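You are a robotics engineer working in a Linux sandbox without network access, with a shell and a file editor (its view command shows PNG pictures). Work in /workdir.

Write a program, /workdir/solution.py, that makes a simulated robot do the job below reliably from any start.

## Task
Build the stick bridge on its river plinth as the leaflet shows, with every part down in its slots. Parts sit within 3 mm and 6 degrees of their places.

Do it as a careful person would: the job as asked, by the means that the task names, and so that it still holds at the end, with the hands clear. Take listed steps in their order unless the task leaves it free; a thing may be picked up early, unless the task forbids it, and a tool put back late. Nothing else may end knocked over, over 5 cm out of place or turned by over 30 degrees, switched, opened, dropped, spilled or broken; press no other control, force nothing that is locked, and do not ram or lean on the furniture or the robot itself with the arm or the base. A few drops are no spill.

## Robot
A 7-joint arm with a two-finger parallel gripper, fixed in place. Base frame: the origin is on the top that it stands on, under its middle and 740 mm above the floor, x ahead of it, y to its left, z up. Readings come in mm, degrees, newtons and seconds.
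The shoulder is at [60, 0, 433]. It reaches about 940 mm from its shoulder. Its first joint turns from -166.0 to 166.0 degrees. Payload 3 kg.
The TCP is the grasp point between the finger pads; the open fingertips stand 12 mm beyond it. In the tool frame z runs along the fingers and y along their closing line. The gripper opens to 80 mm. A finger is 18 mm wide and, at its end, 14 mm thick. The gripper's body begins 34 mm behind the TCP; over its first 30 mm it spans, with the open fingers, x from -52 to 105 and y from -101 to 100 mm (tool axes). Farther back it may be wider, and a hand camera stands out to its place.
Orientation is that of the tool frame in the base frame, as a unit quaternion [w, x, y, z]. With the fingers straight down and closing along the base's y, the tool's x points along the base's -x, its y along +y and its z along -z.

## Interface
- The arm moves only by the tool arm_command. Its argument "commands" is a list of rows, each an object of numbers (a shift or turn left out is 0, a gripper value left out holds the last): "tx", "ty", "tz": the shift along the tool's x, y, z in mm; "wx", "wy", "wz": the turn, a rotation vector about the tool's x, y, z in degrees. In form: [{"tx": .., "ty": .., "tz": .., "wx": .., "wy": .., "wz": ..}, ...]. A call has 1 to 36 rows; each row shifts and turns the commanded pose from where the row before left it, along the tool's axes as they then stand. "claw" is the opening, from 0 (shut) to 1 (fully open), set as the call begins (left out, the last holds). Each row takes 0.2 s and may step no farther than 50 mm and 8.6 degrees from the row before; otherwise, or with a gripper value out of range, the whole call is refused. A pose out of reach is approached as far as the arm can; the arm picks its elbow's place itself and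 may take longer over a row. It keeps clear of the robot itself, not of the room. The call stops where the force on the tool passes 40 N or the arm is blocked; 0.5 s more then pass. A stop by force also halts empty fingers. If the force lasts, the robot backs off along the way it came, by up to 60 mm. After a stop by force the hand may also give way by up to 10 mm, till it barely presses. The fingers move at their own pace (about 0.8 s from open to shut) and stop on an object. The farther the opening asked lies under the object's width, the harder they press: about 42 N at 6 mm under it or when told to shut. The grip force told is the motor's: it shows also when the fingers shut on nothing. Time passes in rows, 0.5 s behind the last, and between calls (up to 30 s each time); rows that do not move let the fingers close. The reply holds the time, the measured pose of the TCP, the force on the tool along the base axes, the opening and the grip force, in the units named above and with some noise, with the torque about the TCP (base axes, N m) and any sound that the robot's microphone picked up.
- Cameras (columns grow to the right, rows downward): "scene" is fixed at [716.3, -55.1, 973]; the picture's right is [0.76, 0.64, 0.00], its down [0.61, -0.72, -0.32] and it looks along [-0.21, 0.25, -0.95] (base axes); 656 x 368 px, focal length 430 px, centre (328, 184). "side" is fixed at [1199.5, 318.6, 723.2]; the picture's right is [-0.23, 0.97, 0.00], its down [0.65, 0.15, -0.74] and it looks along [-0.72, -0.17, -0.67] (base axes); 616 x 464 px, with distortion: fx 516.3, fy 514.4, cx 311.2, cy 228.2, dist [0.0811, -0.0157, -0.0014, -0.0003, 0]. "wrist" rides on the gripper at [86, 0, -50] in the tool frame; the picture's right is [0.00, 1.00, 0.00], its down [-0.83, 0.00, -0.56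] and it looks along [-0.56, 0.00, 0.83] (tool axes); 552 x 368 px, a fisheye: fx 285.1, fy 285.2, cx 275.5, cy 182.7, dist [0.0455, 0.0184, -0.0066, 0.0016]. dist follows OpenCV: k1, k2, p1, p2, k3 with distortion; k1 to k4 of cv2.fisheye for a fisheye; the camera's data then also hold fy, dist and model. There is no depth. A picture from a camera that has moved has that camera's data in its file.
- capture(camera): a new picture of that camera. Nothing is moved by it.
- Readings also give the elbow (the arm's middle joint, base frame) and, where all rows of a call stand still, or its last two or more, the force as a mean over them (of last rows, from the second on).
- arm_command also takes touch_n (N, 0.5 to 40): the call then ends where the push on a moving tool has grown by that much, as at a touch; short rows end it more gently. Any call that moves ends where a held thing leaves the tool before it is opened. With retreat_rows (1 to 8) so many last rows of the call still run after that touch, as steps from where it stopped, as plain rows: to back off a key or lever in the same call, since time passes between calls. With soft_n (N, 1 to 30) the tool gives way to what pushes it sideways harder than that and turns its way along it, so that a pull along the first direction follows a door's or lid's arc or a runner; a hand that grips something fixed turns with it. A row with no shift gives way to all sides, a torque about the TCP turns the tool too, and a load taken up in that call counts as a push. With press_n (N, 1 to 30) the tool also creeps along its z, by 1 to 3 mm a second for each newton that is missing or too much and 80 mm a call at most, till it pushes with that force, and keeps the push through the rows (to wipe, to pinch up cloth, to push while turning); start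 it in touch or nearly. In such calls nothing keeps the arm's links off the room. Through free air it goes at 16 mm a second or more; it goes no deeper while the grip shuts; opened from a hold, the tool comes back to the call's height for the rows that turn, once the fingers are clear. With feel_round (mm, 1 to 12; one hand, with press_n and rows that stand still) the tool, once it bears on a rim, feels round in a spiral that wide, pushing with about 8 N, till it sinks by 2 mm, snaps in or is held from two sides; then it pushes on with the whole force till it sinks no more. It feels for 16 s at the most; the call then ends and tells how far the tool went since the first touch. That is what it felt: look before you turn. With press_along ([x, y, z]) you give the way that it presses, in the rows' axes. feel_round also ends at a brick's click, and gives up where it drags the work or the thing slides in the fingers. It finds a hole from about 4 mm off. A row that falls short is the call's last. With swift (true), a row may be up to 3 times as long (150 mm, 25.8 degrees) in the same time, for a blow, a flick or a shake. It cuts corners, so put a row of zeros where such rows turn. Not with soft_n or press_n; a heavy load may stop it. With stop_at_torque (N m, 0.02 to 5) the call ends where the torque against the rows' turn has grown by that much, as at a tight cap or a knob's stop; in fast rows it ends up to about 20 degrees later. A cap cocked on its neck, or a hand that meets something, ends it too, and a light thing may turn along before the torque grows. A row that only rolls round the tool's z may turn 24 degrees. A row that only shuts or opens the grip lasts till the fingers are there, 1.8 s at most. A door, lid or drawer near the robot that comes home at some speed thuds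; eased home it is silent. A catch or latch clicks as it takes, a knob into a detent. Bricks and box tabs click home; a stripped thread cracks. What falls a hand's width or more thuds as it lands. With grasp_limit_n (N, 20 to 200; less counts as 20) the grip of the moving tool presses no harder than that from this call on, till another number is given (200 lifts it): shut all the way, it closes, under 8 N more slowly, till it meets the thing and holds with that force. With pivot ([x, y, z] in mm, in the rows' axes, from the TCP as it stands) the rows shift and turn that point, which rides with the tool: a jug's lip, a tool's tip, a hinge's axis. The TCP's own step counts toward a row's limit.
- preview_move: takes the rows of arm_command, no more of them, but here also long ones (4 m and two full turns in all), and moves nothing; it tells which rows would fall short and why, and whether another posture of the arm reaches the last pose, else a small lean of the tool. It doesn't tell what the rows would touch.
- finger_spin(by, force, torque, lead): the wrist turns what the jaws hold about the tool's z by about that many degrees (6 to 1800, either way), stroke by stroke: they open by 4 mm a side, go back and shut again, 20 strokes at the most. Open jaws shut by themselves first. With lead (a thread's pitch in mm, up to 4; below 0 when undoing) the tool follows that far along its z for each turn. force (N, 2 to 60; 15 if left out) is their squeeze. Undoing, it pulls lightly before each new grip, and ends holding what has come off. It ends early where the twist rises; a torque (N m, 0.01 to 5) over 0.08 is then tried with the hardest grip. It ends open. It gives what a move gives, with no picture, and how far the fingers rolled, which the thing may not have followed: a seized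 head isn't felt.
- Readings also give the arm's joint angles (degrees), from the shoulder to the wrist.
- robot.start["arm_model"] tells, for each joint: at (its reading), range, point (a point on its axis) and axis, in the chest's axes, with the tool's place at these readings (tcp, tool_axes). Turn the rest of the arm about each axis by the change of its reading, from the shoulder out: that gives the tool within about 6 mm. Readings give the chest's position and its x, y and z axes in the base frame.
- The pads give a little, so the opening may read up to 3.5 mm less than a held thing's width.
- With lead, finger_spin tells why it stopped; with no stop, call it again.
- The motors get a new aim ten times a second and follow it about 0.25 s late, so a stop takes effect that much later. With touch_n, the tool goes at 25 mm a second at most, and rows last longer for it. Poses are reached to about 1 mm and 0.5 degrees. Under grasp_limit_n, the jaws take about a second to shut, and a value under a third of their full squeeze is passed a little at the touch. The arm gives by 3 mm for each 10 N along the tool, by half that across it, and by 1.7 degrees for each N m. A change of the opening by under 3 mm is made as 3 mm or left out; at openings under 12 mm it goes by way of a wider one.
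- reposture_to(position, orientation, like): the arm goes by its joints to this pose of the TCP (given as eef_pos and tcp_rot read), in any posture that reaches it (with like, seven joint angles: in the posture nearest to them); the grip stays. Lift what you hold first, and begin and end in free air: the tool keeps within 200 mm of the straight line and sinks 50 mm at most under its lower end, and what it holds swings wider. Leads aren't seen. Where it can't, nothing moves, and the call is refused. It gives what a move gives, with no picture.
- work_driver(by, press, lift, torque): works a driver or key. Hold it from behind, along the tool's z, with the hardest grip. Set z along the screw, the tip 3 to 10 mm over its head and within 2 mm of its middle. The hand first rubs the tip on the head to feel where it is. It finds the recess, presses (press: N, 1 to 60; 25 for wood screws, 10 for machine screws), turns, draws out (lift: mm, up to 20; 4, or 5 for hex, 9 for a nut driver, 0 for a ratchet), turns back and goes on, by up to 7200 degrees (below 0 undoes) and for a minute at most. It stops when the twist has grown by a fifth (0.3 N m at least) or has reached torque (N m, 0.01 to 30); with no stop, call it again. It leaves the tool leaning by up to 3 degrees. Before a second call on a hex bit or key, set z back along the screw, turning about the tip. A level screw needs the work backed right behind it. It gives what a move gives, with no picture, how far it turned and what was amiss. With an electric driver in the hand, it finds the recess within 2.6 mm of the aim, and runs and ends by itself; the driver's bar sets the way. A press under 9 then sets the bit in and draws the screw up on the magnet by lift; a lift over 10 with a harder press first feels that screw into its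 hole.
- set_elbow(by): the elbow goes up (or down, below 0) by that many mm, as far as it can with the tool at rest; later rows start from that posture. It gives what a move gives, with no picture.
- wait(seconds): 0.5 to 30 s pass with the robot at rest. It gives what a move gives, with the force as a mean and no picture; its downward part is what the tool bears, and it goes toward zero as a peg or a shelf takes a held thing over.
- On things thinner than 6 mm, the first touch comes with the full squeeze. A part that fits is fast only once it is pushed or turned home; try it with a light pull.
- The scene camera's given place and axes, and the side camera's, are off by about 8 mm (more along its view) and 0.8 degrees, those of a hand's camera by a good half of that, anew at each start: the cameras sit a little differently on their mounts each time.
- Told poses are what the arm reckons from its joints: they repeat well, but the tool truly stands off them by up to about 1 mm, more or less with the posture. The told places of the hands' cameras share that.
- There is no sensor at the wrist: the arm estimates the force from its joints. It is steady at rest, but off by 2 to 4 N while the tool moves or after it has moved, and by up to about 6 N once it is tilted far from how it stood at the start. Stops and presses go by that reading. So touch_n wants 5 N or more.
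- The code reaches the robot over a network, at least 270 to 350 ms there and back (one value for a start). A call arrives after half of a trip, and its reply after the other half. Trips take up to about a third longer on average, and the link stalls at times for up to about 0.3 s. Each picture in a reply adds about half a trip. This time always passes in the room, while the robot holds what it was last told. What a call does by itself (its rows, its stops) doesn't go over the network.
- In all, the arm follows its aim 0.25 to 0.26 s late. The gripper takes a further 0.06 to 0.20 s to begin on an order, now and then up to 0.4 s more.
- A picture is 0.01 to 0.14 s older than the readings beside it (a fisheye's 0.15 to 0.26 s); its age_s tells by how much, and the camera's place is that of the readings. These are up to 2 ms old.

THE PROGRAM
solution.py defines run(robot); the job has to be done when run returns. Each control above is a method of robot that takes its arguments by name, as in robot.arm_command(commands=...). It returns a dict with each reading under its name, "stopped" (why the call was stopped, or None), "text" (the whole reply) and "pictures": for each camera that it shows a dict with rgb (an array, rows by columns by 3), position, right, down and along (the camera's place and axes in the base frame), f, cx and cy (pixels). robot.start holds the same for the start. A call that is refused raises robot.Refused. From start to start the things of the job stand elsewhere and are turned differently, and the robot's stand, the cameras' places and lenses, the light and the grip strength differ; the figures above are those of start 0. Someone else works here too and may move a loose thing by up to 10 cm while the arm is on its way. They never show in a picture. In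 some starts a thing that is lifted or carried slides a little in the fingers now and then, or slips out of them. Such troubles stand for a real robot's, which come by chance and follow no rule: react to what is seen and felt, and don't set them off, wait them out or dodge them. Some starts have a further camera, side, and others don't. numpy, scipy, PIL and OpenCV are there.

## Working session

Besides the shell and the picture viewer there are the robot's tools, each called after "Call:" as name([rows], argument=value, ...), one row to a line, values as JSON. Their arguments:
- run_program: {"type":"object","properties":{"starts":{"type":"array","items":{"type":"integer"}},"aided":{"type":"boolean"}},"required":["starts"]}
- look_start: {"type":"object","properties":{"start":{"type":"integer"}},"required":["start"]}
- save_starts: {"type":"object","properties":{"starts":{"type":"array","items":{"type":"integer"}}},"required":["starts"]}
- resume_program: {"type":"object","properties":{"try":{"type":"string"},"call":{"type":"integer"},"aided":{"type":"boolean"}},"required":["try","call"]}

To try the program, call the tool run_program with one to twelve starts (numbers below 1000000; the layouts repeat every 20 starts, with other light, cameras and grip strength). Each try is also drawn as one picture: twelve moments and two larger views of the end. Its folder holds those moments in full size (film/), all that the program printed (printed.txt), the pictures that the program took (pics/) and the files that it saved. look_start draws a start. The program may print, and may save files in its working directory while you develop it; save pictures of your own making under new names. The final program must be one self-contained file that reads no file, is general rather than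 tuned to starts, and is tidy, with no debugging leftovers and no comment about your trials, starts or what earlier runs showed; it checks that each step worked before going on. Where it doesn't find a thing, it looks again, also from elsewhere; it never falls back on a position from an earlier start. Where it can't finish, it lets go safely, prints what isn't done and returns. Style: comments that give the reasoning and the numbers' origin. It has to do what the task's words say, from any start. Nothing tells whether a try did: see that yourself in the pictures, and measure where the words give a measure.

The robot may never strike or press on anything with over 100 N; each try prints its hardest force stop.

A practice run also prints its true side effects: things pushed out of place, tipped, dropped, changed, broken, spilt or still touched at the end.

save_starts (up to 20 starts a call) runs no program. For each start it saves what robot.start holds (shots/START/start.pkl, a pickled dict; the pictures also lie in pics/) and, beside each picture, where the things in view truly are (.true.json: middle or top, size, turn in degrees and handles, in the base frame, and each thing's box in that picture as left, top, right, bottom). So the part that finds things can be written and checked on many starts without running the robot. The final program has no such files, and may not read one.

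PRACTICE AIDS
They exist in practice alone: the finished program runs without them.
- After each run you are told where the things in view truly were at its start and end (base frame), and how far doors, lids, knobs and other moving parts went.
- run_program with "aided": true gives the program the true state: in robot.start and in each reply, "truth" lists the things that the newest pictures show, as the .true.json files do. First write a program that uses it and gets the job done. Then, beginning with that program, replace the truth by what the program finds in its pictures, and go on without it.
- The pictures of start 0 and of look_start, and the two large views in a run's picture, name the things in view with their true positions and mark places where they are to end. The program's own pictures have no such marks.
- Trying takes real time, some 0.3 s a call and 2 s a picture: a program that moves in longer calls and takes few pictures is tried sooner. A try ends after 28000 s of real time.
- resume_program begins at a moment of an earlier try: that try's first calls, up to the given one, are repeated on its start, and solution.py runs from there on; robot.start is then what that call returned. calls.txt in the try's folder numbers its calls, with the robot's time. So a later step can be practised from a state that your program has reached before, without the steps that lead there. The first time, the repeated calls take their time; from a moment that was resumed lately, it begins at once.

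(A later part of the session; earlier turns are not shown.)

Call:
run_program(starts=[18], aided=true)

```text
start 18: the program ran to its end; ended at 59 s after 44 calls; force stops 0; side effects: none; picture: runs/003_start18/film.png
truly, at the start (base frame, mm): bridge pier middle [400.0, -241.0, 39.0], turned 90.0 degrees; bridge pier middle [520.0, -241.0, 39.0], turned 90.0 degrees; bridge pier middle [640.0, -241.0, 39.0], turned 90.0 degrees; road deck middle [738.0, -228.0, 31.0], turned 90.0 degrees; road deck middle [738.0, -84.0, 31.0], turned 90.0 degrees; side truss middle [305.0, -151.0, 57.0], turned 90.0 degrees; side truss middle [240.0, -151.0, 57.0], turned 90.0 degrees; cross tie middle [812.0, -221.0, 26.0], turned 0.0 degrees; cross tie middle [812.0, -91.0, 26.0], turned 0.0 degrees; cross tie middle [862.0, -156.0, 26.0], turned 0.0 degrees; stick bridge leaflet middle [506.0, 165.0, 133.0], turned 15.0 degrees; river plinth middle [520.0, -111.0, 25.0], turned 0.0 degrees; red craft board middle [520.0, -156.0, 18.0], turned 0.0 degrees
truly, at the end (base frame, mm): bridge pier middle [400.0, -241.0, 39.0], turned 90.0 degrees; bridge pier middle [520.0, -241.0, 39.0], turned 90.0 degrees; bridge pier middle [640.0, -241.0, 39.0], turned 90.0 degrees; road deck middle [738.0, -228.0, 31.0], turned 90.0 degrees; road deck middle [738.0, -84.0, 31.0], turned 90.0 degrees; side truss middle [305.0, -151.0, 57.0], turned 90.0 degrees; side truss middle [240.0, -151.0, 57.0], turned 90.0 degrees; cross tie middle [812.0, -221.0, 26.0], turned 0.0 degrees; cross tie middle [812.0, -91.0, 26.0], turned 0.0 degrees; cross tie middle [862.0, -156.0, 26.0], turned 0.0 degrees; river plinth middle [520.0, -111.0, 25.0], turned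 0.0 degrees; red craft board middle [520.0, -156.0, 18.0], turned 0.0 degrees; stick bridge leaflet middle [506.0, 165.0, 133.0], turned 15.0 degrees
go [485.  -15.8 354. ] err [-0.1  0.6  0.7] [-0.   -0.11  0.  ] None 0.9 [-1.9, -15.0, -0.2, 147.4, 0.0, 47.5, -2.0] []
t: 0.9
eef_pos: [484.9, -15.2, 354.7]
tcp_rot: [0.001, 0.001, 1.0, 0.0]
ft_force: [0.3, -0.4, 0.5]
torque: [0.13, -0.04, -0.14]
grip_width: 80.0
finger_force: 0.1
joint angles: [-1.9, -15.0, -0.2, 147.4, 0.0, 47.5, -2.0]
elbow: [58.0, -0.1, 760.0]
joints allow a turn about the tool's z of: [130.0, -250.0]
chest position: [-0.1, 0.0, 433.0]
chest axes: [[1.0, 0.0, 0.0], [0.0, 1.0, 0.0], [0.0, 0.0, 1.0]]
go [ 520. -206.  300.] err [0.7 1.1 0.5] [ 0.    0.   -0.11] None 3.4 [-11.4, 3.6, -12.5, 135.5, 1.2, 41.0, -24.8] []
go [ 520. -111.  150.] err [0.3 0.4 0.3] [ 0.    0.   -0.11] None 7.6 [-6.5, 21.2, -5.9, 141.2, 7.0, 17.8, -18.6] []
go [506. -36. 250.] err [0.  0.6 0.1] [ 0.08 -0.08  0.4 ] None 12.5 [-13.3, 2.0, 8.6, 147.6, -0.3, 30.4, -94.8] []
go [420.  34. 220.] err [-0.7 -0.5 -0.2] [ 0.08 -0.24  0.16] None 15.7 [-7.6, -4.8, 13.7, 163.5, 3.3, 21.0, -87.1] []
go [570.  34. 220.] err [-0.7  0.7 -0.5] [ 0.16 -0.    0.16] None 19.8 [-8.0, 14.9, 11.3, 135.5, -5.5, 30.0, -82.5] []
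go [ 520. -111.  100.] err [-0.8 -0.4 -0.5] [ 0.32 -0.16  0.16] None 23.5 [-20.3, 29.9, 4.7, 138.8, -10.2, 11.6, -96.4] []
go [ 520. -241.   90.] err [-0.1  0.4  0. ] [ 0.32 -0.    0.16] None 26.6 [-35.4, 35.2, 6.0, 129.2, -11.3, 16.3, -109.8] []
go [ 520. -241.   90.] err [-0.2  1.1 -0.1] [ 0.15 -0.06  0.03] None 30.5 [-26.0, 34.9, -1.1, 129.5, 3.2, 15.6, -75.0] []
go [ 520. -241.   90.] err [-1.3  0.7 -0.5] [ 0.34 -0.11 -0.11] None 34.3 [-15.8, 35.6, -9.1, 129.0, 19.8, 16.6, -42.1] []
go [ 738. -228.   90.] err [ 0.   0.7 -0.4] [ 0.   -0.11  0.  ] None 38.6 [-9.7, 58.8, -11.0, 80.5, 14.1, 42.0, -26.0] []
go [ 812. -221.   70.] err [-0.1  0.1 -0.2] [0. 0. 0.] None 41.8 [-11.7, 80.2, -10.5, 41.8, 12.1, 58.7, -19.9] []
go [ 812. -221.   70.] err [0.6 0.2 0.1] [-0.26 -0.02  0.26] None 46.0 [-15.3, 79.9, -2.4, 41.7, 2.5, 58.4, -77.2] []
go [ 520. -156.  200.] err [-0.9  0.2 -0.8] [-0.2  -0.11  0.  ] None 50.4 [-12.8, 14.5, -5.5, 140.5, 2.8, 25.0, -80.7] []
go [ 305. -151.  140.] err [ 0.   0.6 -0.4] [-0.16  0.    0.08] None 52.5 [-30.7, 8.6, -0.5, 173.2, 0.8, -1.9, -122.1] []
go [ 260. -151.  140.] err [ 0.  -0.1 -0.7] [0.34 0.   0.11] None 57.5 [-41.1, 9.3, 21.0, 173.0, 63.0, -3.4, -83.4] []
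```

```bash
cd /workdir; ls runs/003_start18 runs/003_start18/pics; head -20 runs/003_start18/calls.txt; cat > dev/mont.py <<'E'
import sys,cv2,numpy as np
out,cols,sc=sys.argv[1],int(sys.argv[2]),float(sys.argv[3])
ims=[cv2.imread(f) for f in sys.argv[4:]]
ims=[cv2.resize(i,None,fx=sc,fy=sc,interpolation=cv2.INTER_CUBIC if sc>=1 else cv2.INTER_AREA) for i in ims]
h=max(i.shape[0] for i in ims);w=max(i.shape[1] for i in ims)
ims=[cv2.copyMakeBorder(i,0,h-i.shape[0],0,w-i.shape[1],0) for i in ims]
while len(ims)%cols: ims.append(np.zeros_like(ims[0]))
cv2.imwrite(out,np.vstack([np.hstack(ims[i:i+cols]) for i in range(0,len(ims),cols)]))
E
f=(runs/003_start18/pics/*wrist.png); echo ${#f[@]}; python3 dev/mont.py pics/m1.png 3 1.15 "${f[@]:0:6}";  python3 dev/mont.py pics/m2.png 3 1.15 "${f[@]:6}"
```

```text
runs/003_start18:
calls.txt
film
film.png
pics
printed.txt
shots.pkl
solution.py

runs/003_start18/pics:
000_scene.json
000_scene.png
000_side.json
000_side.png
000_wrist.json
000_wrist.png
004_wrist.json
004_wrist.png
008_wrist.json
008_wrist.png
012_wrist.json
012_wrist.png
015_wrist.json
015_wrist.png
019_wrist.json
019_wrist.png
022_wrist.json
022_wrist.png
026_wrist.json
026_wrist.png
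030_wrist.json
030_wrist.png
034_wrist.json
034_wrist.png
037_wrist.json
037_wrist.png
041_wrist.json
041_wrist.png
045_wrist.json
045_wrist.png
050_wrist.json
050_wrist.png
054_wrist.json
054_wrist.png
1 0.9 s arm_command
2 3.4 s arm_command
3 4.7 s wait
4 5.1 s capture
5 7.6 s arm_command
6 8.9 s wait
7 9.2 s capture
8 12.5 s arm_command
9 13.8 s wait
10 14.1 s capture
11 15.7 s arm_command
12 17.0 s wait
13 17.3 s capture
14 19.8 s arm_command
15 21.2 s wait
16 21.5 s capture
17 23.5 s arm_command
18 24.8 s wait
19 25.1 s capture
20 26.6 s arm_command
15
```

View /workdir/pics/m1.png

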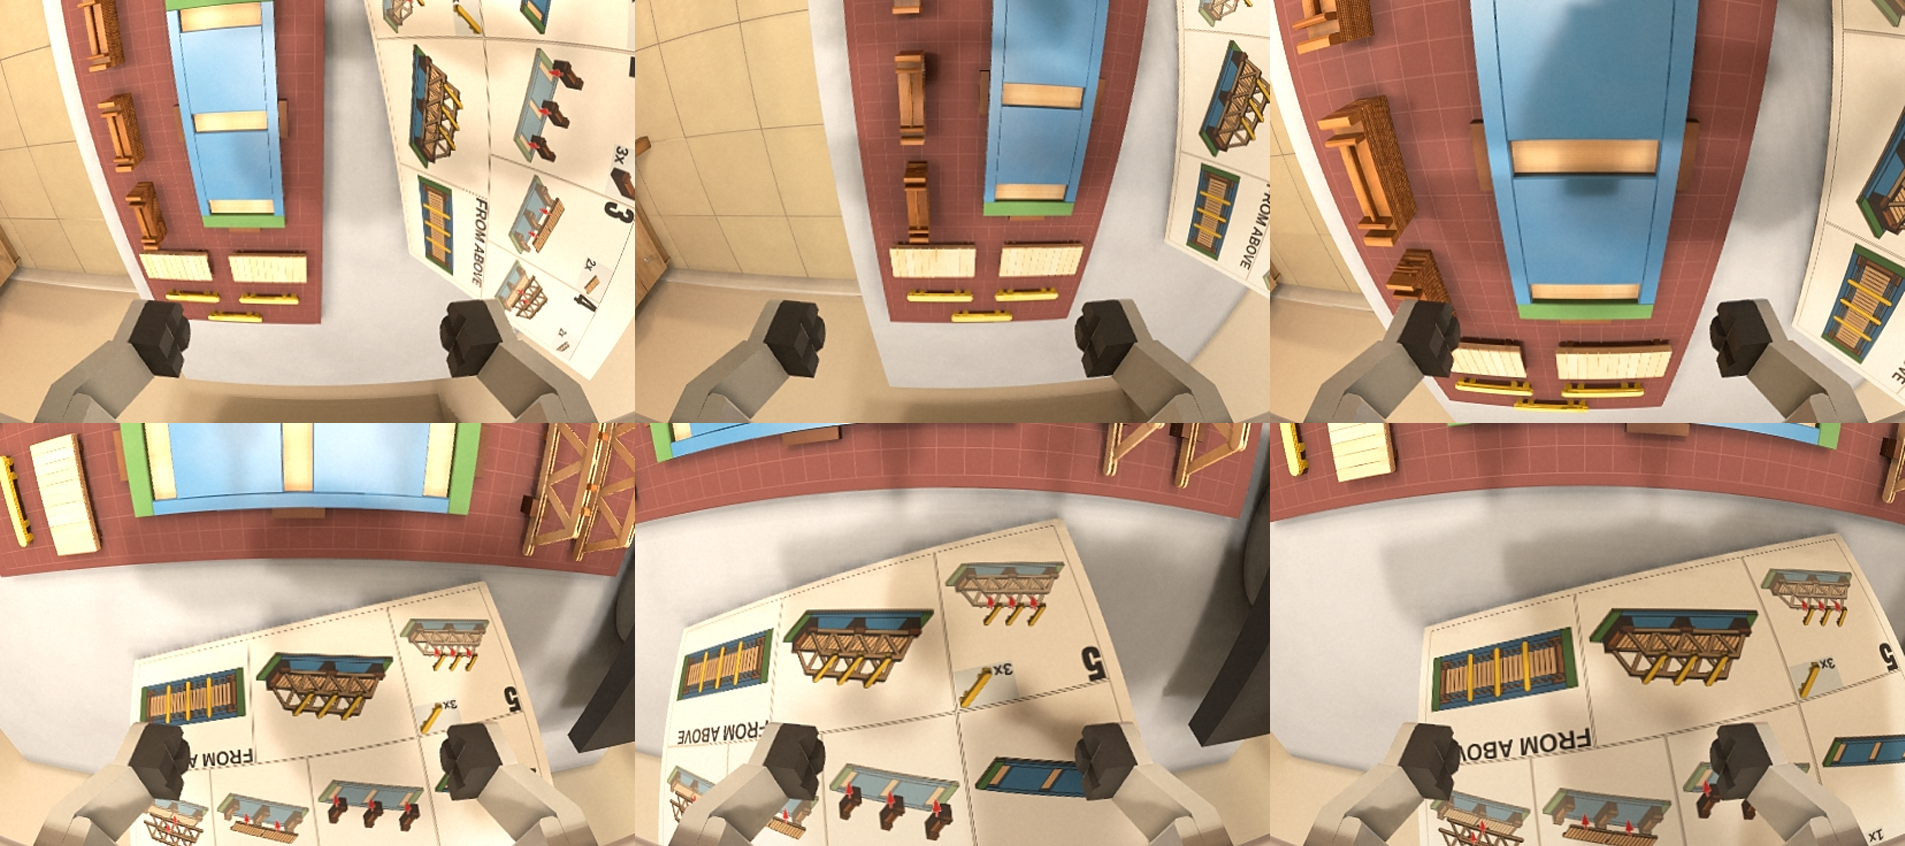

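View /workdir/pics/m2.png

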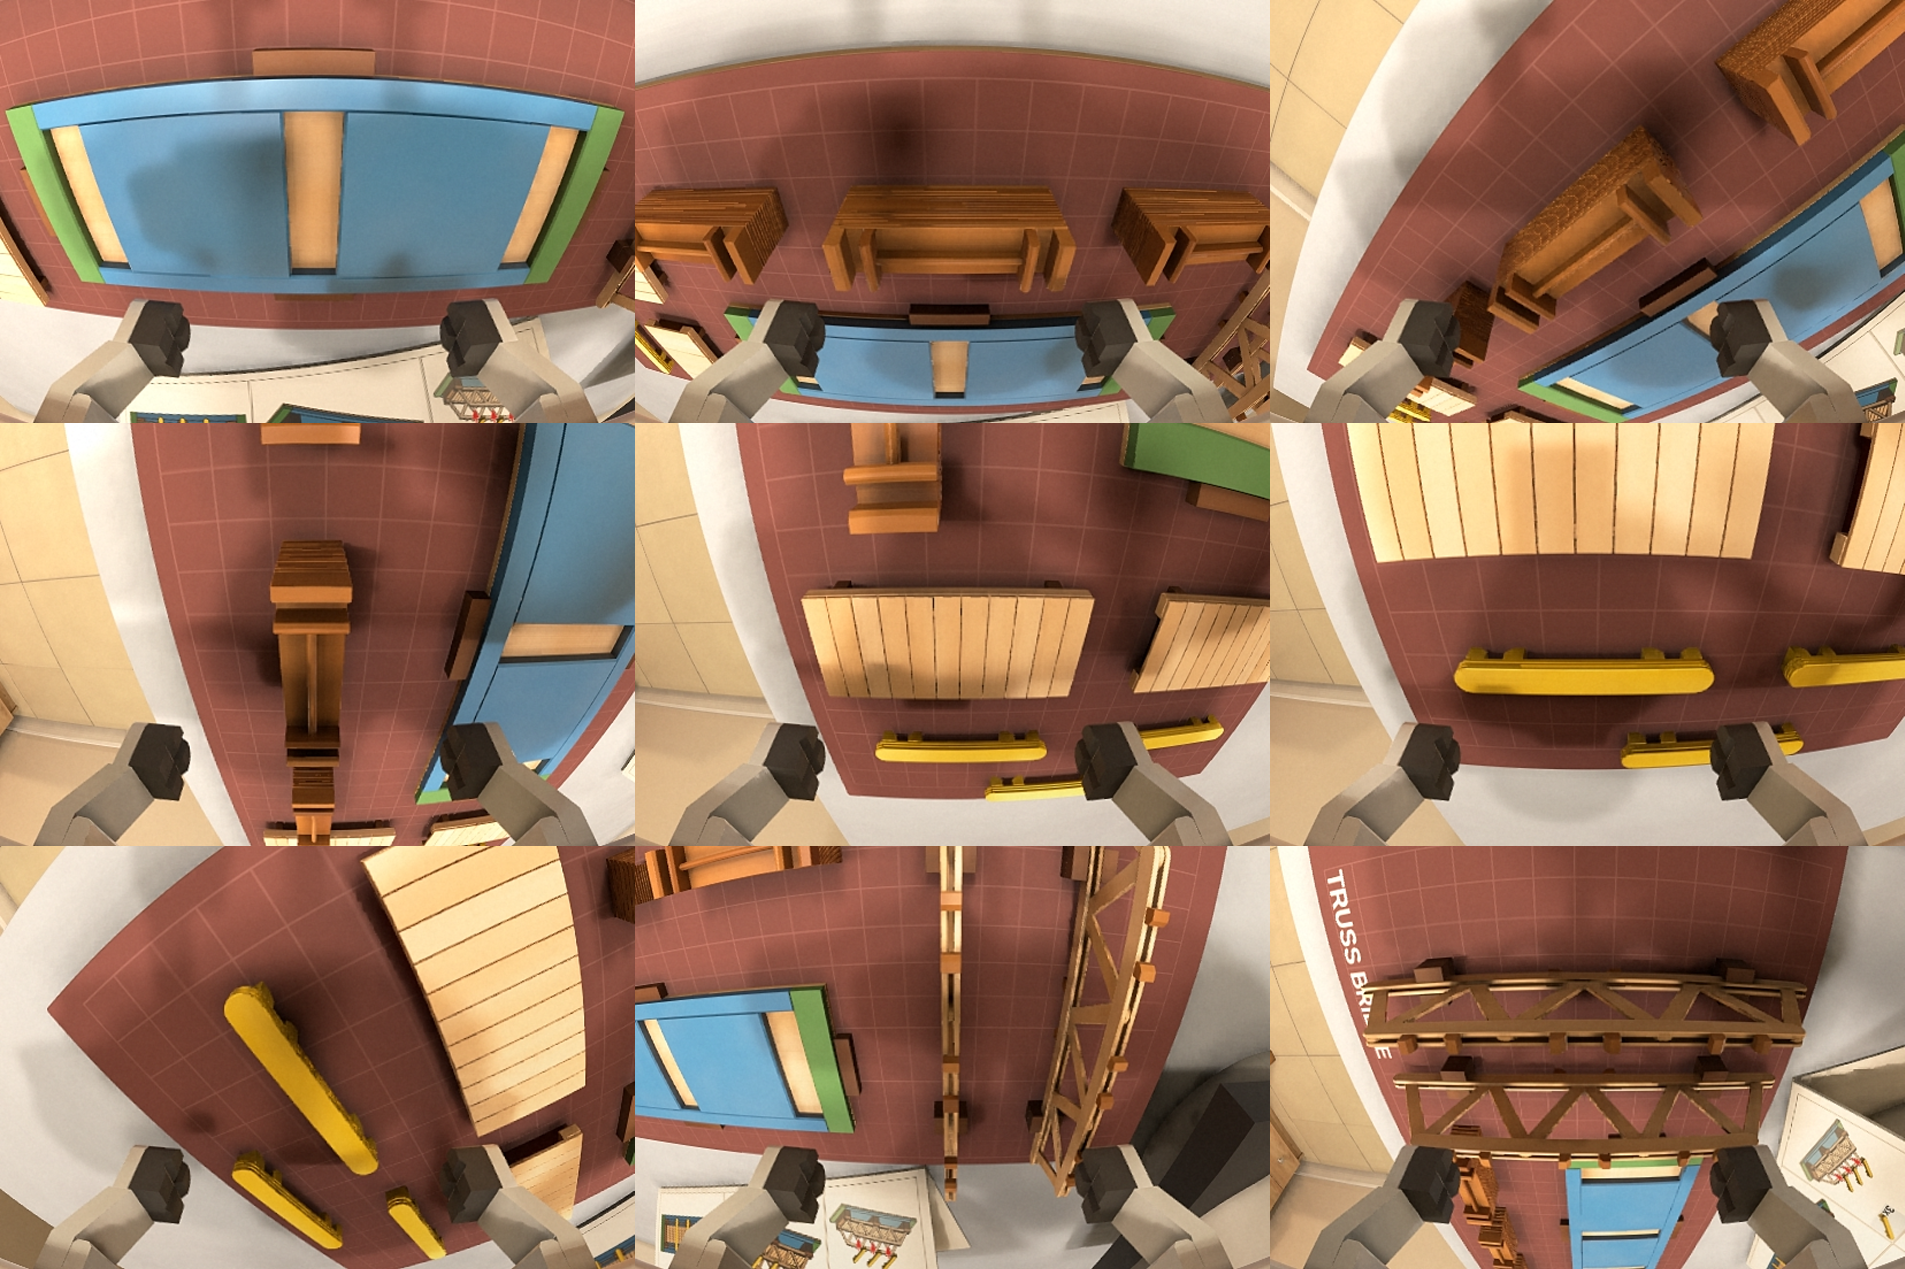

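```bash
cd /workdir; python3 - <<'E'
import cv2,numpy as np
P='runs/003_start18/pics/'
a=cv2.imread(P+'015_wrist.png')[::-1,::-1]; b=cv2.imread(P+'019_wrist.png')[::-1,::-1]
cv2.imwrite('pics/l1.png',cv2.resize(a[0:300],None,fx=3.4,fy=3.4,interpolation=cv2.INTER_CUBIC))
a=cv2.imread(P+'026_wrist.png')[140:280,150:400]; b=cv2.imread(P+'030_wrist.png')[90:300,170:400];c=cv2.imread(P+'034_wrist.png')[90:310,200:350]
z=lambda i,s:cv2.resize(np.clip((i/255.)**0.7*280,0,255).astype(np.uint8),None,fx=s,fy=s,interpolation=cv2.INTER_CUBIC)
cv2.imwrite('pics/a.png',z(a,6));cv2.imwrite('pics/b.png',z(b,5));cv2.imwrite('pics/c.png',z(c,5))
E
python3 dev/mont.py pics/m3.png 2 1 pics/b.png pics/c.png
```

```text
(no output)
```

View /workdir/pics/l1.png

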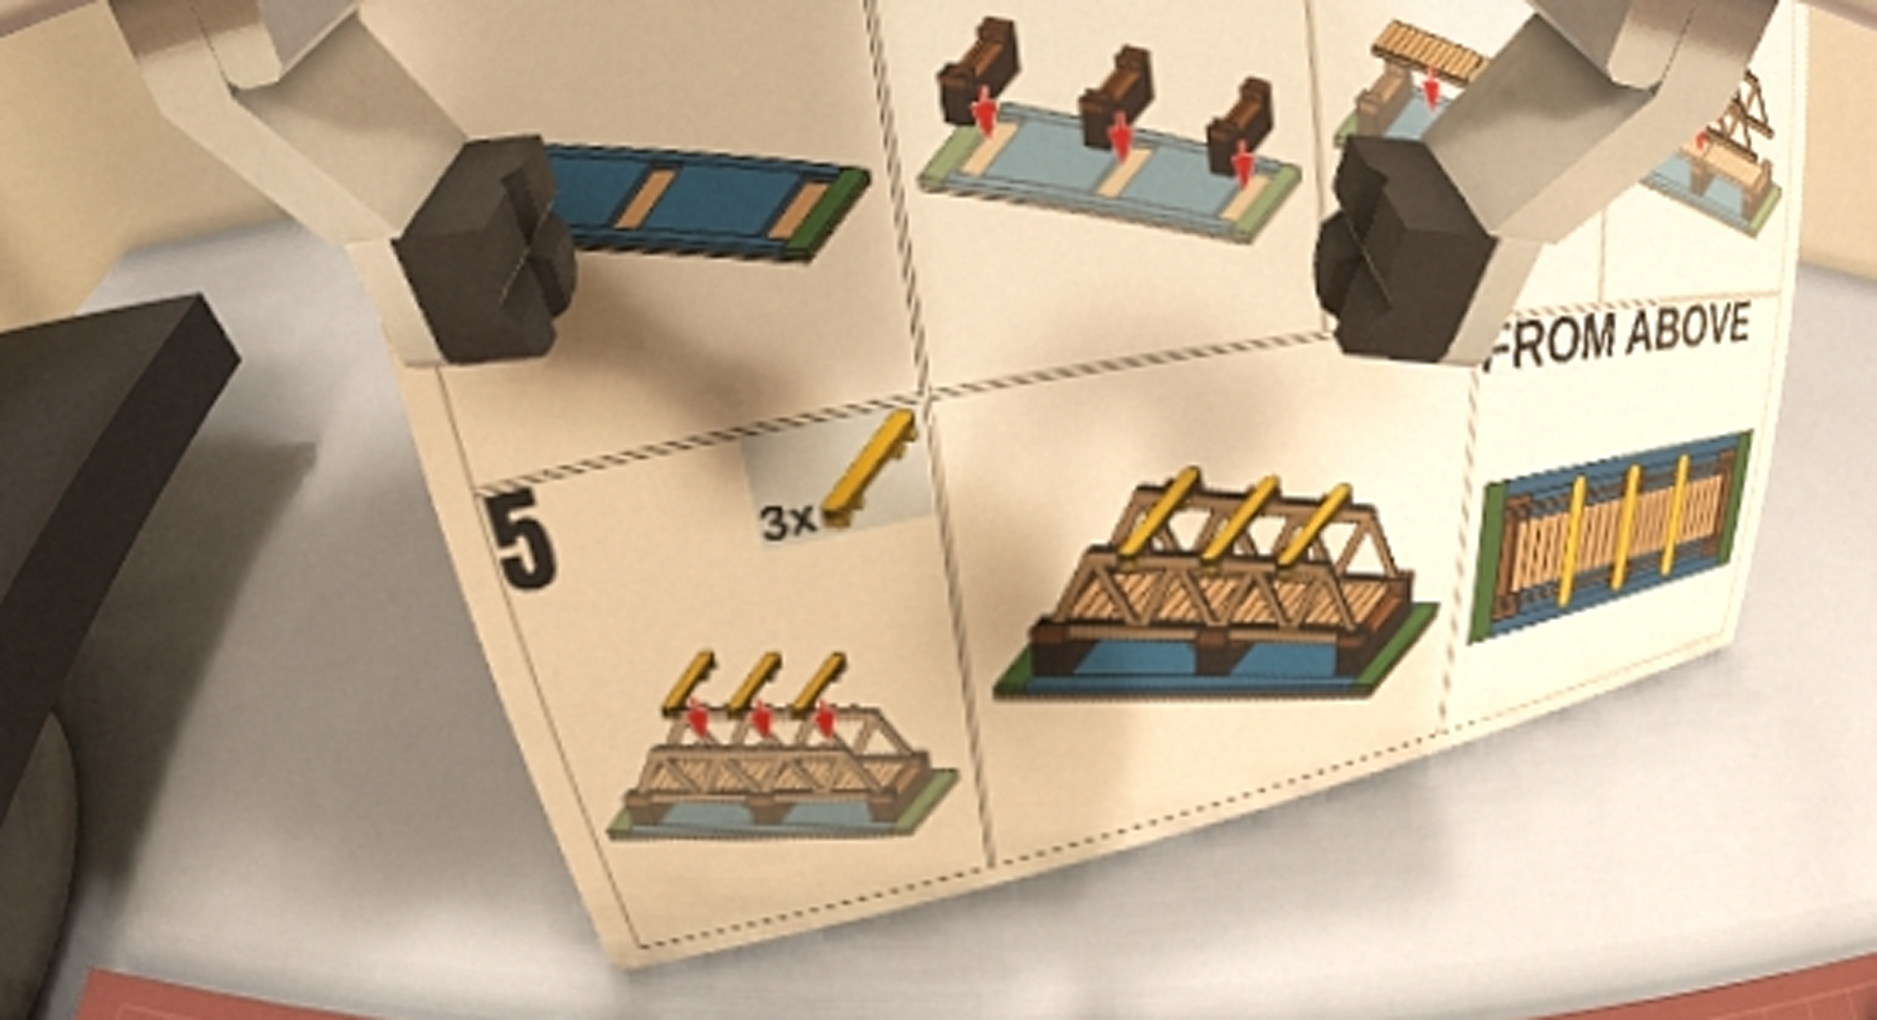

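View /workdir/pics/a.png

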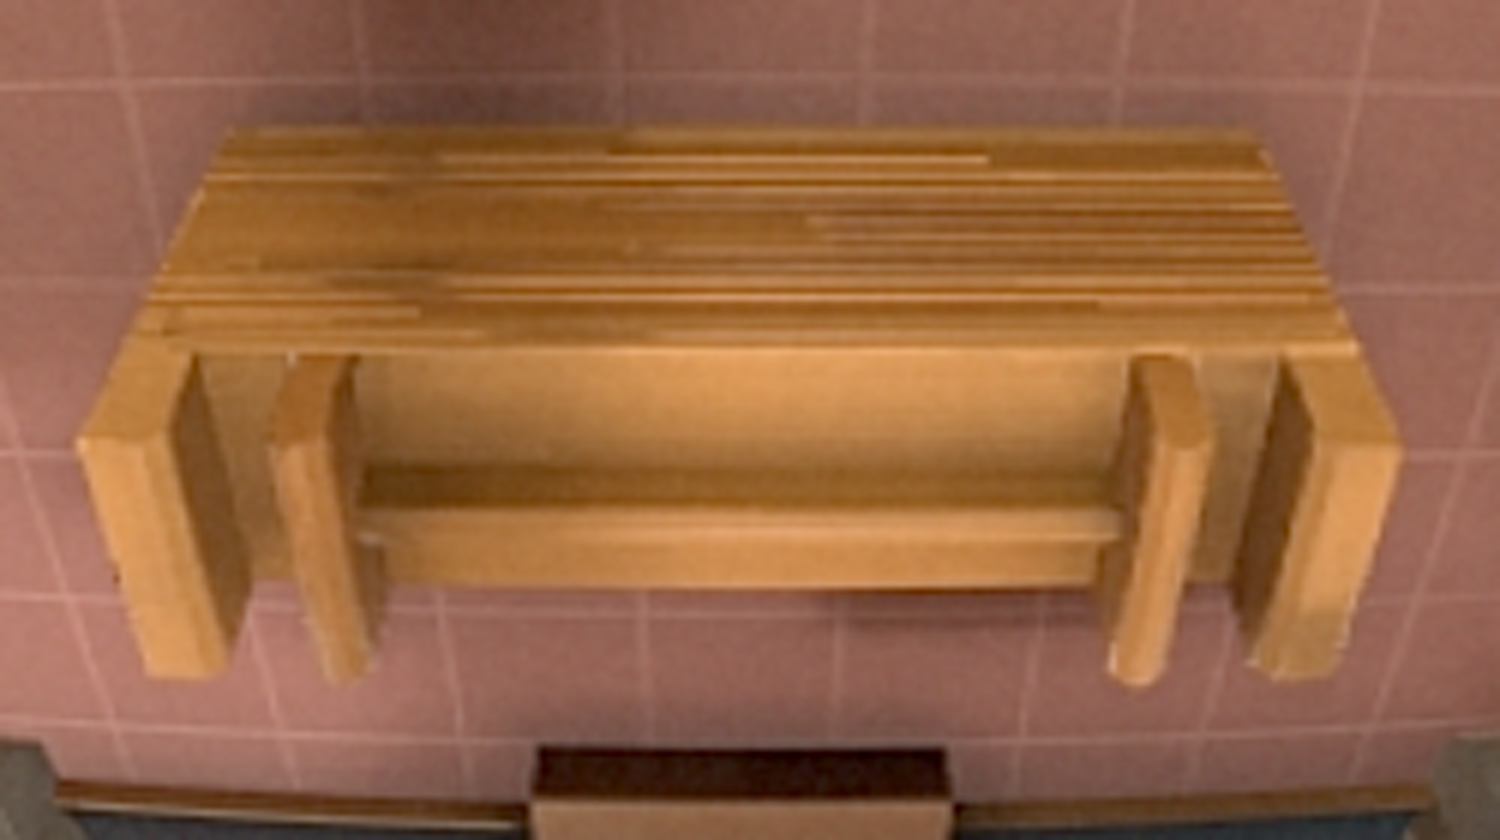

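View /workdir/pics/m3.png

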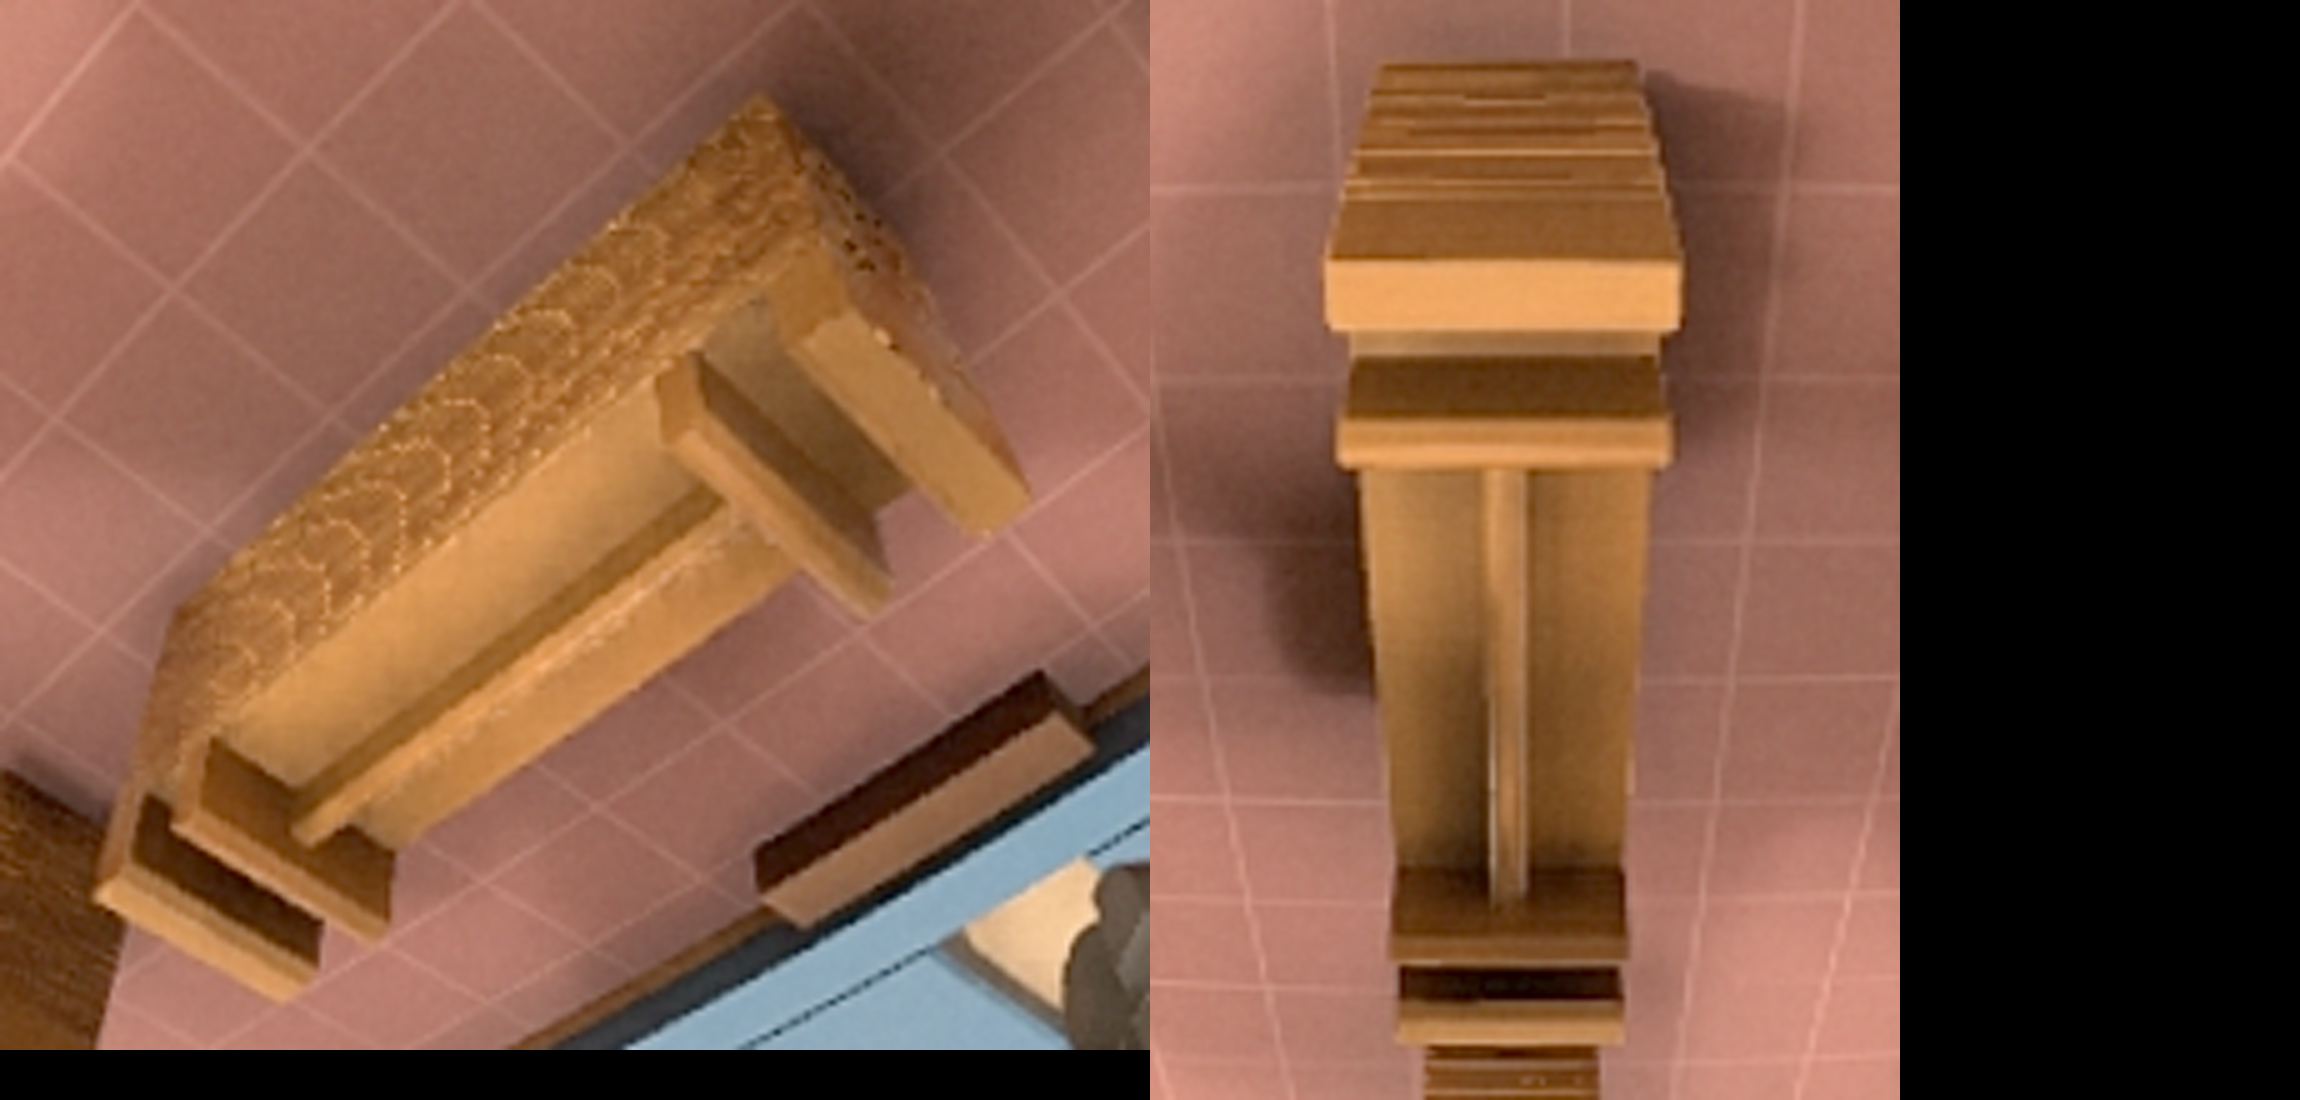

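```bash
cd /workdir; cat > dev/cam.py <<'E'
import numpy as np, cv2, pickle
from scipy.spatial.transform import Rotation as Rot
def proj_cam(pic,X):
    x,y,z=X[...,0],X[...,1],X[...,2]
    f=pic['f'];fy=pic.get('fy',f);k=pic.get('dist')
    if pic.get('model')=='fisheye':
        r=np.hypot(x,y)+1e-9; th=np.arctan2(r,z); t2=th*th
        s=th*(1+t2*(k[0]+t2*(k[1]+t2*(k[2]+t2*k[3]))))/r
        return np.stack([f*x*s+pic['cx'],fy*y*s+pic['cy']],-1)
    a,b=x/z,y/z
    if k is not None:
        r2=a*a+b*b; s=1+r2*(k[0]+r2*(k[1]+r2*k[4]))
        a,b=a*s+2*k[2]*a*b+k[3]*(r2+2*a*a),b*s+k[2]*(r2+2*b*b)+2*k[3]*a*b
    return np.stack([f*a+pic['cx'],fy*b+pic['cy']],-1)
def camRT(pic):
    R=np.array([pic['right'],pic['down'],pic['along']]).T
    u,_,v=np.linalg.svd(R); return u@v,np.array(pic['position'],float)
def ortho(pic,R,t,O,U,V,w,h,s):
    u,v=np.meshgrid(np.arange(w*s)/s,np.arange(h*s)/s)
    P=np.array(O,float)+u[...,None]*np.array(U,float)+v[...,None]*np.array(V,float)
    uv=proj_cam(pic,(P-t)@R).astype(np.float32)
    return cv2.remap(pic['rgb'][...,::-1].copy(),uv[...,0],uv[...,1],cv2.INTER_CUBIC)
E
python3 - <<'E'
import sys; sys.path.insert(0,'dev')
from cam import *
S=pickle.load(open('runs/003_start18/shots.pkl','rb'))
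print(S[0][1].keys()); print(S[0][1]['truth'][:2] if isinstance(S[0][1]['truth'],list) else S[0][1]['truth'])
for n,r in S:
    pic=r['pictures']['wrist'];R,t=camRT(pic)
    w,x,y,z=r['tcp_rot'];Rt=Rot.from_quat([x,y,z,w]).as_matrix()
    print(n,(Rt.T@(t-r['eef_pos'])).round(2),np.degrees(Rot.from_matrix(Rt.T@R).as_rotvec()).round(2),pic['age_s'],pic['f'],pic['fy'],pic['cx'],pic['cy'])
B=np.array([520,-156,0.])
ims=[]
for i in (0,1,2,5):
    pic=S[i][1]['pictures']['wrist'];R,t=camRT(pic)
    im=ortho(pic,R,t,B+[-160,120,30],[1,0,0],[0,-1,0],320,150,3)
    for x in (-145,145): cv2.line(im,((x+160)*3,0),((x+160)*3,450),(255,255,255),1)
    for y in (-10,100): cv2.line(im,(0,(120-y)*3),(960,(120-y)*3),(255,255,255),1)
    ims.append(im)
cv2.imwrite('pics/a.png',np.vstack([np.hstack(ims[:2]),np.hstack(ims[2:])]))
E
```

```text
dict_keys(['stopped', 'text', 'taken', 'truth', 'pictures'])
[{'name': 'bridge pier', 'centre': [400.0, -241.0, 39.0], 'size': [22.0, 84.0, 40.0], 'yaw': 90.0, 'tilt': 0, 'foot_top_z': [19.0, 59.0]}, {'name': 'bridge pier', 'centre': [520.0, -241.0, 39.0], 'size': [22.0, 84.0, 40.0], 'yaw': 90.0, 'tilt': 0, 'foot_top_z': [19.0, 59.0]}]Traceback (most recent call last):
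  File "<stdin>", line 7, in <module>
KeyError: 'tcp_rot'
```

View /workdir/pics/a.png

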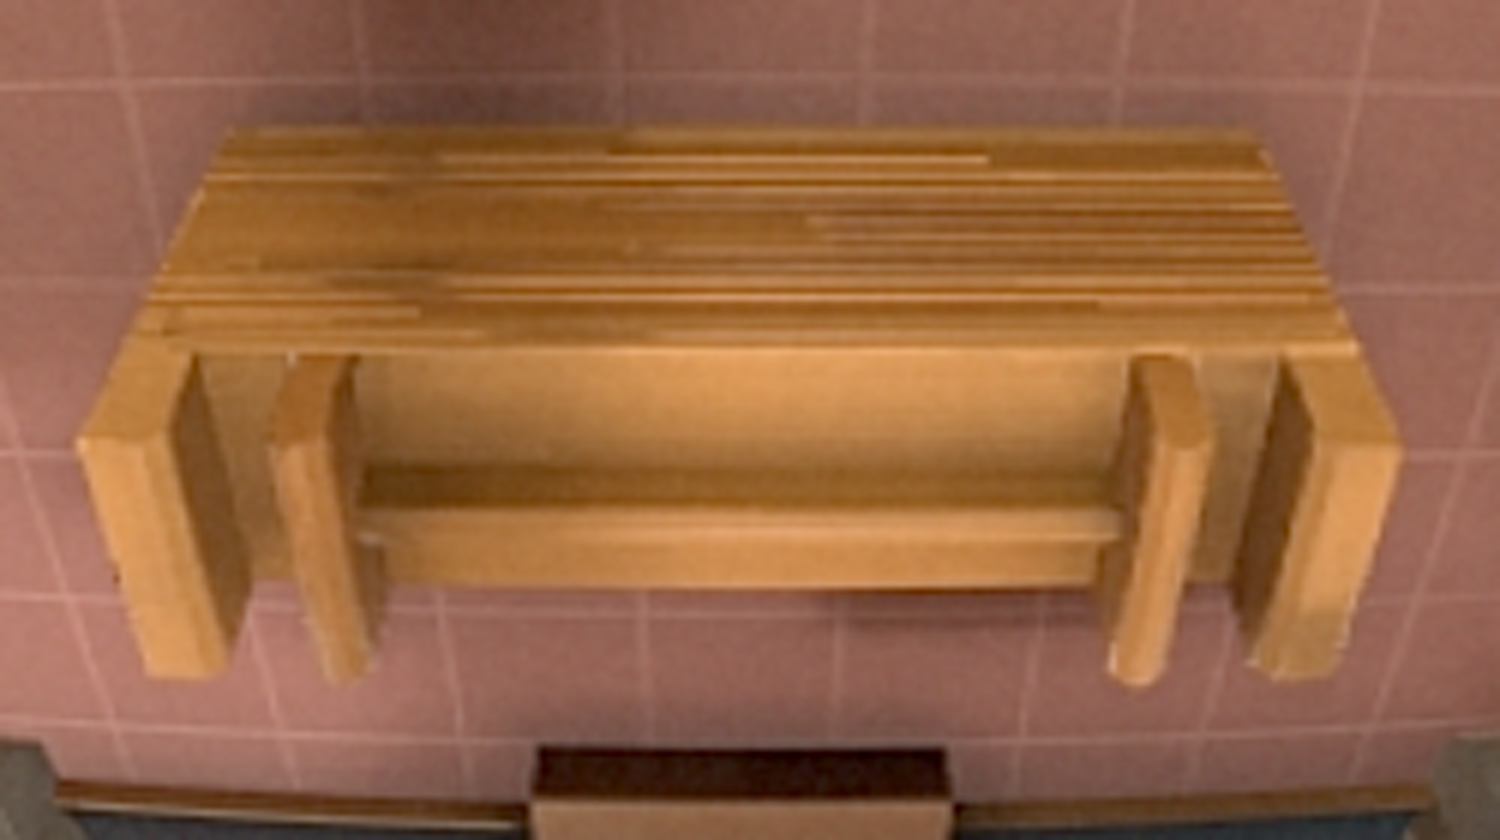

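```bash
cd /workdir; python3 - <<'E'
import sys; sys.path.insert(0,'dev')
from cam import *
S=pickle.load(open('runs/003_start18/shots.pkl','rb'))
print(S[0][1]['text'],S[0][1]['taken'])
import os
for s in range(20):
    if s in(5,17):continue
    r=pickle.load(open(f'shots/{s}/start.pkl','rb'))
    pic=r['pictures']['wrist'];R,t=camRT(pic)
    w,x,y,z=r['tcp_rot'];Rt=Rot.from_quat([x,y,z,w]).as_matrix()
    print(s,(Rt.T@(t-r['eef_pos'])).round(2),np.degrees(Rot.from_matrix(Rt.T@R).as_rotvec()).round(2),pic['age_s'],pic['f'],pic['fy'],pic['cx'],pic['cy'],pic['dist'],pic['rgb'].shape)
B=np.array([520,-156,0.])
ims=[]
for i in (0,1,2,5):
    pic=S[i][1]['pictures']['wrist'];R,t=camRT(pic)
    im=ortho(pic,R,t,B+[-160,120,30],[1,0,0],[0,-1,0],320,150,3)
    for x in (-145,145): cv2.line(im,((x+160)*3,0),((x+160)*3,450),(255,255,255),1)
    for y in (-10,100): cv2.line(im,(0,(120-y)*3),(960,(120-y)*3),(255,255,255),1)
    ims.append(im)
cv2.imwrite('pics/a.png',np.vstack([np.hstack(ims[:2]),np.hstack(ims[2:])]))
E
```

```text
taken 
0 [ 85.8   -0.53 -49.2 ] [-26.81 -26.9   87.09] 0.209 285.1 285.2 275.5 182.7 [ 0.0455  0.0184 -0.0066  0.0016] (368, 552, 3)
1 [ 85.6   0.1 -49.1] [-26.86 -26.77  87.09] 0.196 285.1 285.2 275.5 182.7 [ 0.0455  0.0184 -0.0066  0.0016] (368, 552, 3)
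2 [ 85.8   0.7 -49.3] [-26.76 -26.79  87.06] 0.225 285.1 285.2 275.5 182.7 [ 0.0455  0.0184 -0.0066  0.0016] (368, 552, 3)
3 [ 86.6    0.63 -48.7 ] [-26.88 -26.71  86.99] 0.221 285.1 285.2 275.5 182.7 [ 0.0455  0.0184 -0.0066  0.0016] (368, 552, 3)
4 [ 86.    0.3 -49.6] [-26.81 -26.76  86.98] 0.229 285.1 285.2 275.5 182.7 [ 0.0455  0.0184 -0.0066  0.0016] (368, 552, 3)
6 [ 85.7  -0.6 -49. ] [-26.73 -26.86  87.08] 0.183 285.1 285.2 275.5 182.7 [ 0.0455  0.0184 -0.0066  0.0016] (368, 552, 3)
7 [ 85.6   0.3 -49. ] [-26.74 -26.83  87.08] 0.258 285.1 285.2 275.5 182.7 [ 0.0455  0.0184 -0.0066  0.0016] (368, 552, 3)
8 [ 85.7   0.6 -49.2] [-26.79 -26.75  87.11] 0.238 285.1 285.2 275.5 182.7 [ 0.0455  0.0184 -0.0066  0.0016] (368, 552, 3)
9 [ 87.     0.57 -49.3 ] [-26.78 -26.85  87.12] 0.205 285.1 285.2 275.5 182.7 [ 0.0455  0.0184 -0.0066  0.0016] (368, 552, 3)
10 [ 86.6  -0.5 -49.5] [-26.88 -26.84  87.17] 0.202 285.1 285.2 275.5 182.7 [ 0.0455  0.0184 -0.0066  0.0016] (368, 552, 3)
11 [ 85.4   0.2 -48.9] [-26.69 -26.81  87.05] 0.233 285.1 285.2 275.5 182.7 [ 0.0455  0.0184 -0.0066  0.0016] (368, 552, 3)
12 [ 86.   -0.8 -49.2] [-26.87 -26.78  87.12] 0.223 285.1 285.2 275.5 182.7 [ 0.0455  0.0184 -0.0066  0.0016] (368, 552, 3)
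13 [ 86.8   -0.27 -49.57] [-26.73 -26.72  87.06] 0.234 285.1 285.2 275.5 182.7 [ 0.0455  0.0184 -0.0066  0.0016] (368, 552, 3)
14 [ 86.5   -0.53 -49.17] [-26.74 -26.83  87.15] 0.24 285.1 285.2 275.5 182.7 [ 0.0455  0.0184 -0.0066  0.0016] (368, 552, 3)
15 [ 85.6  -0.3 -49.1] [-26.89 -26.85  87.05] 0.235 285.1 285.2 275.5 182.7 [ 0.0455  0.0184 -0.0066  0.0016] (368, 552, 3)
16 [ 86.9  -0.9 -49.2] [-26.75 -26.74  87.04] 0.182 285.1 285.2 275.5 182.7 [ 0.0455  0.0184 -0.0066  0.0016] (368, 552, 3)
18 [ 85.9   -0.27 -49.2 ] [-26.79 -26.77  87.11] 0.188 285.1 285.2 275.5 182.7 [ 0.0455  0.0184 -0.0066  0.0016] (368, 552, 3)
19 [ 86.6  -0.7 -48.6] [-26.72 -26.94  87.03] 0.17 285.1 285.2 275.5 182.7 [ 0.0455  0.0184 -0.0066  0.0016] (368, 552, 3)
```

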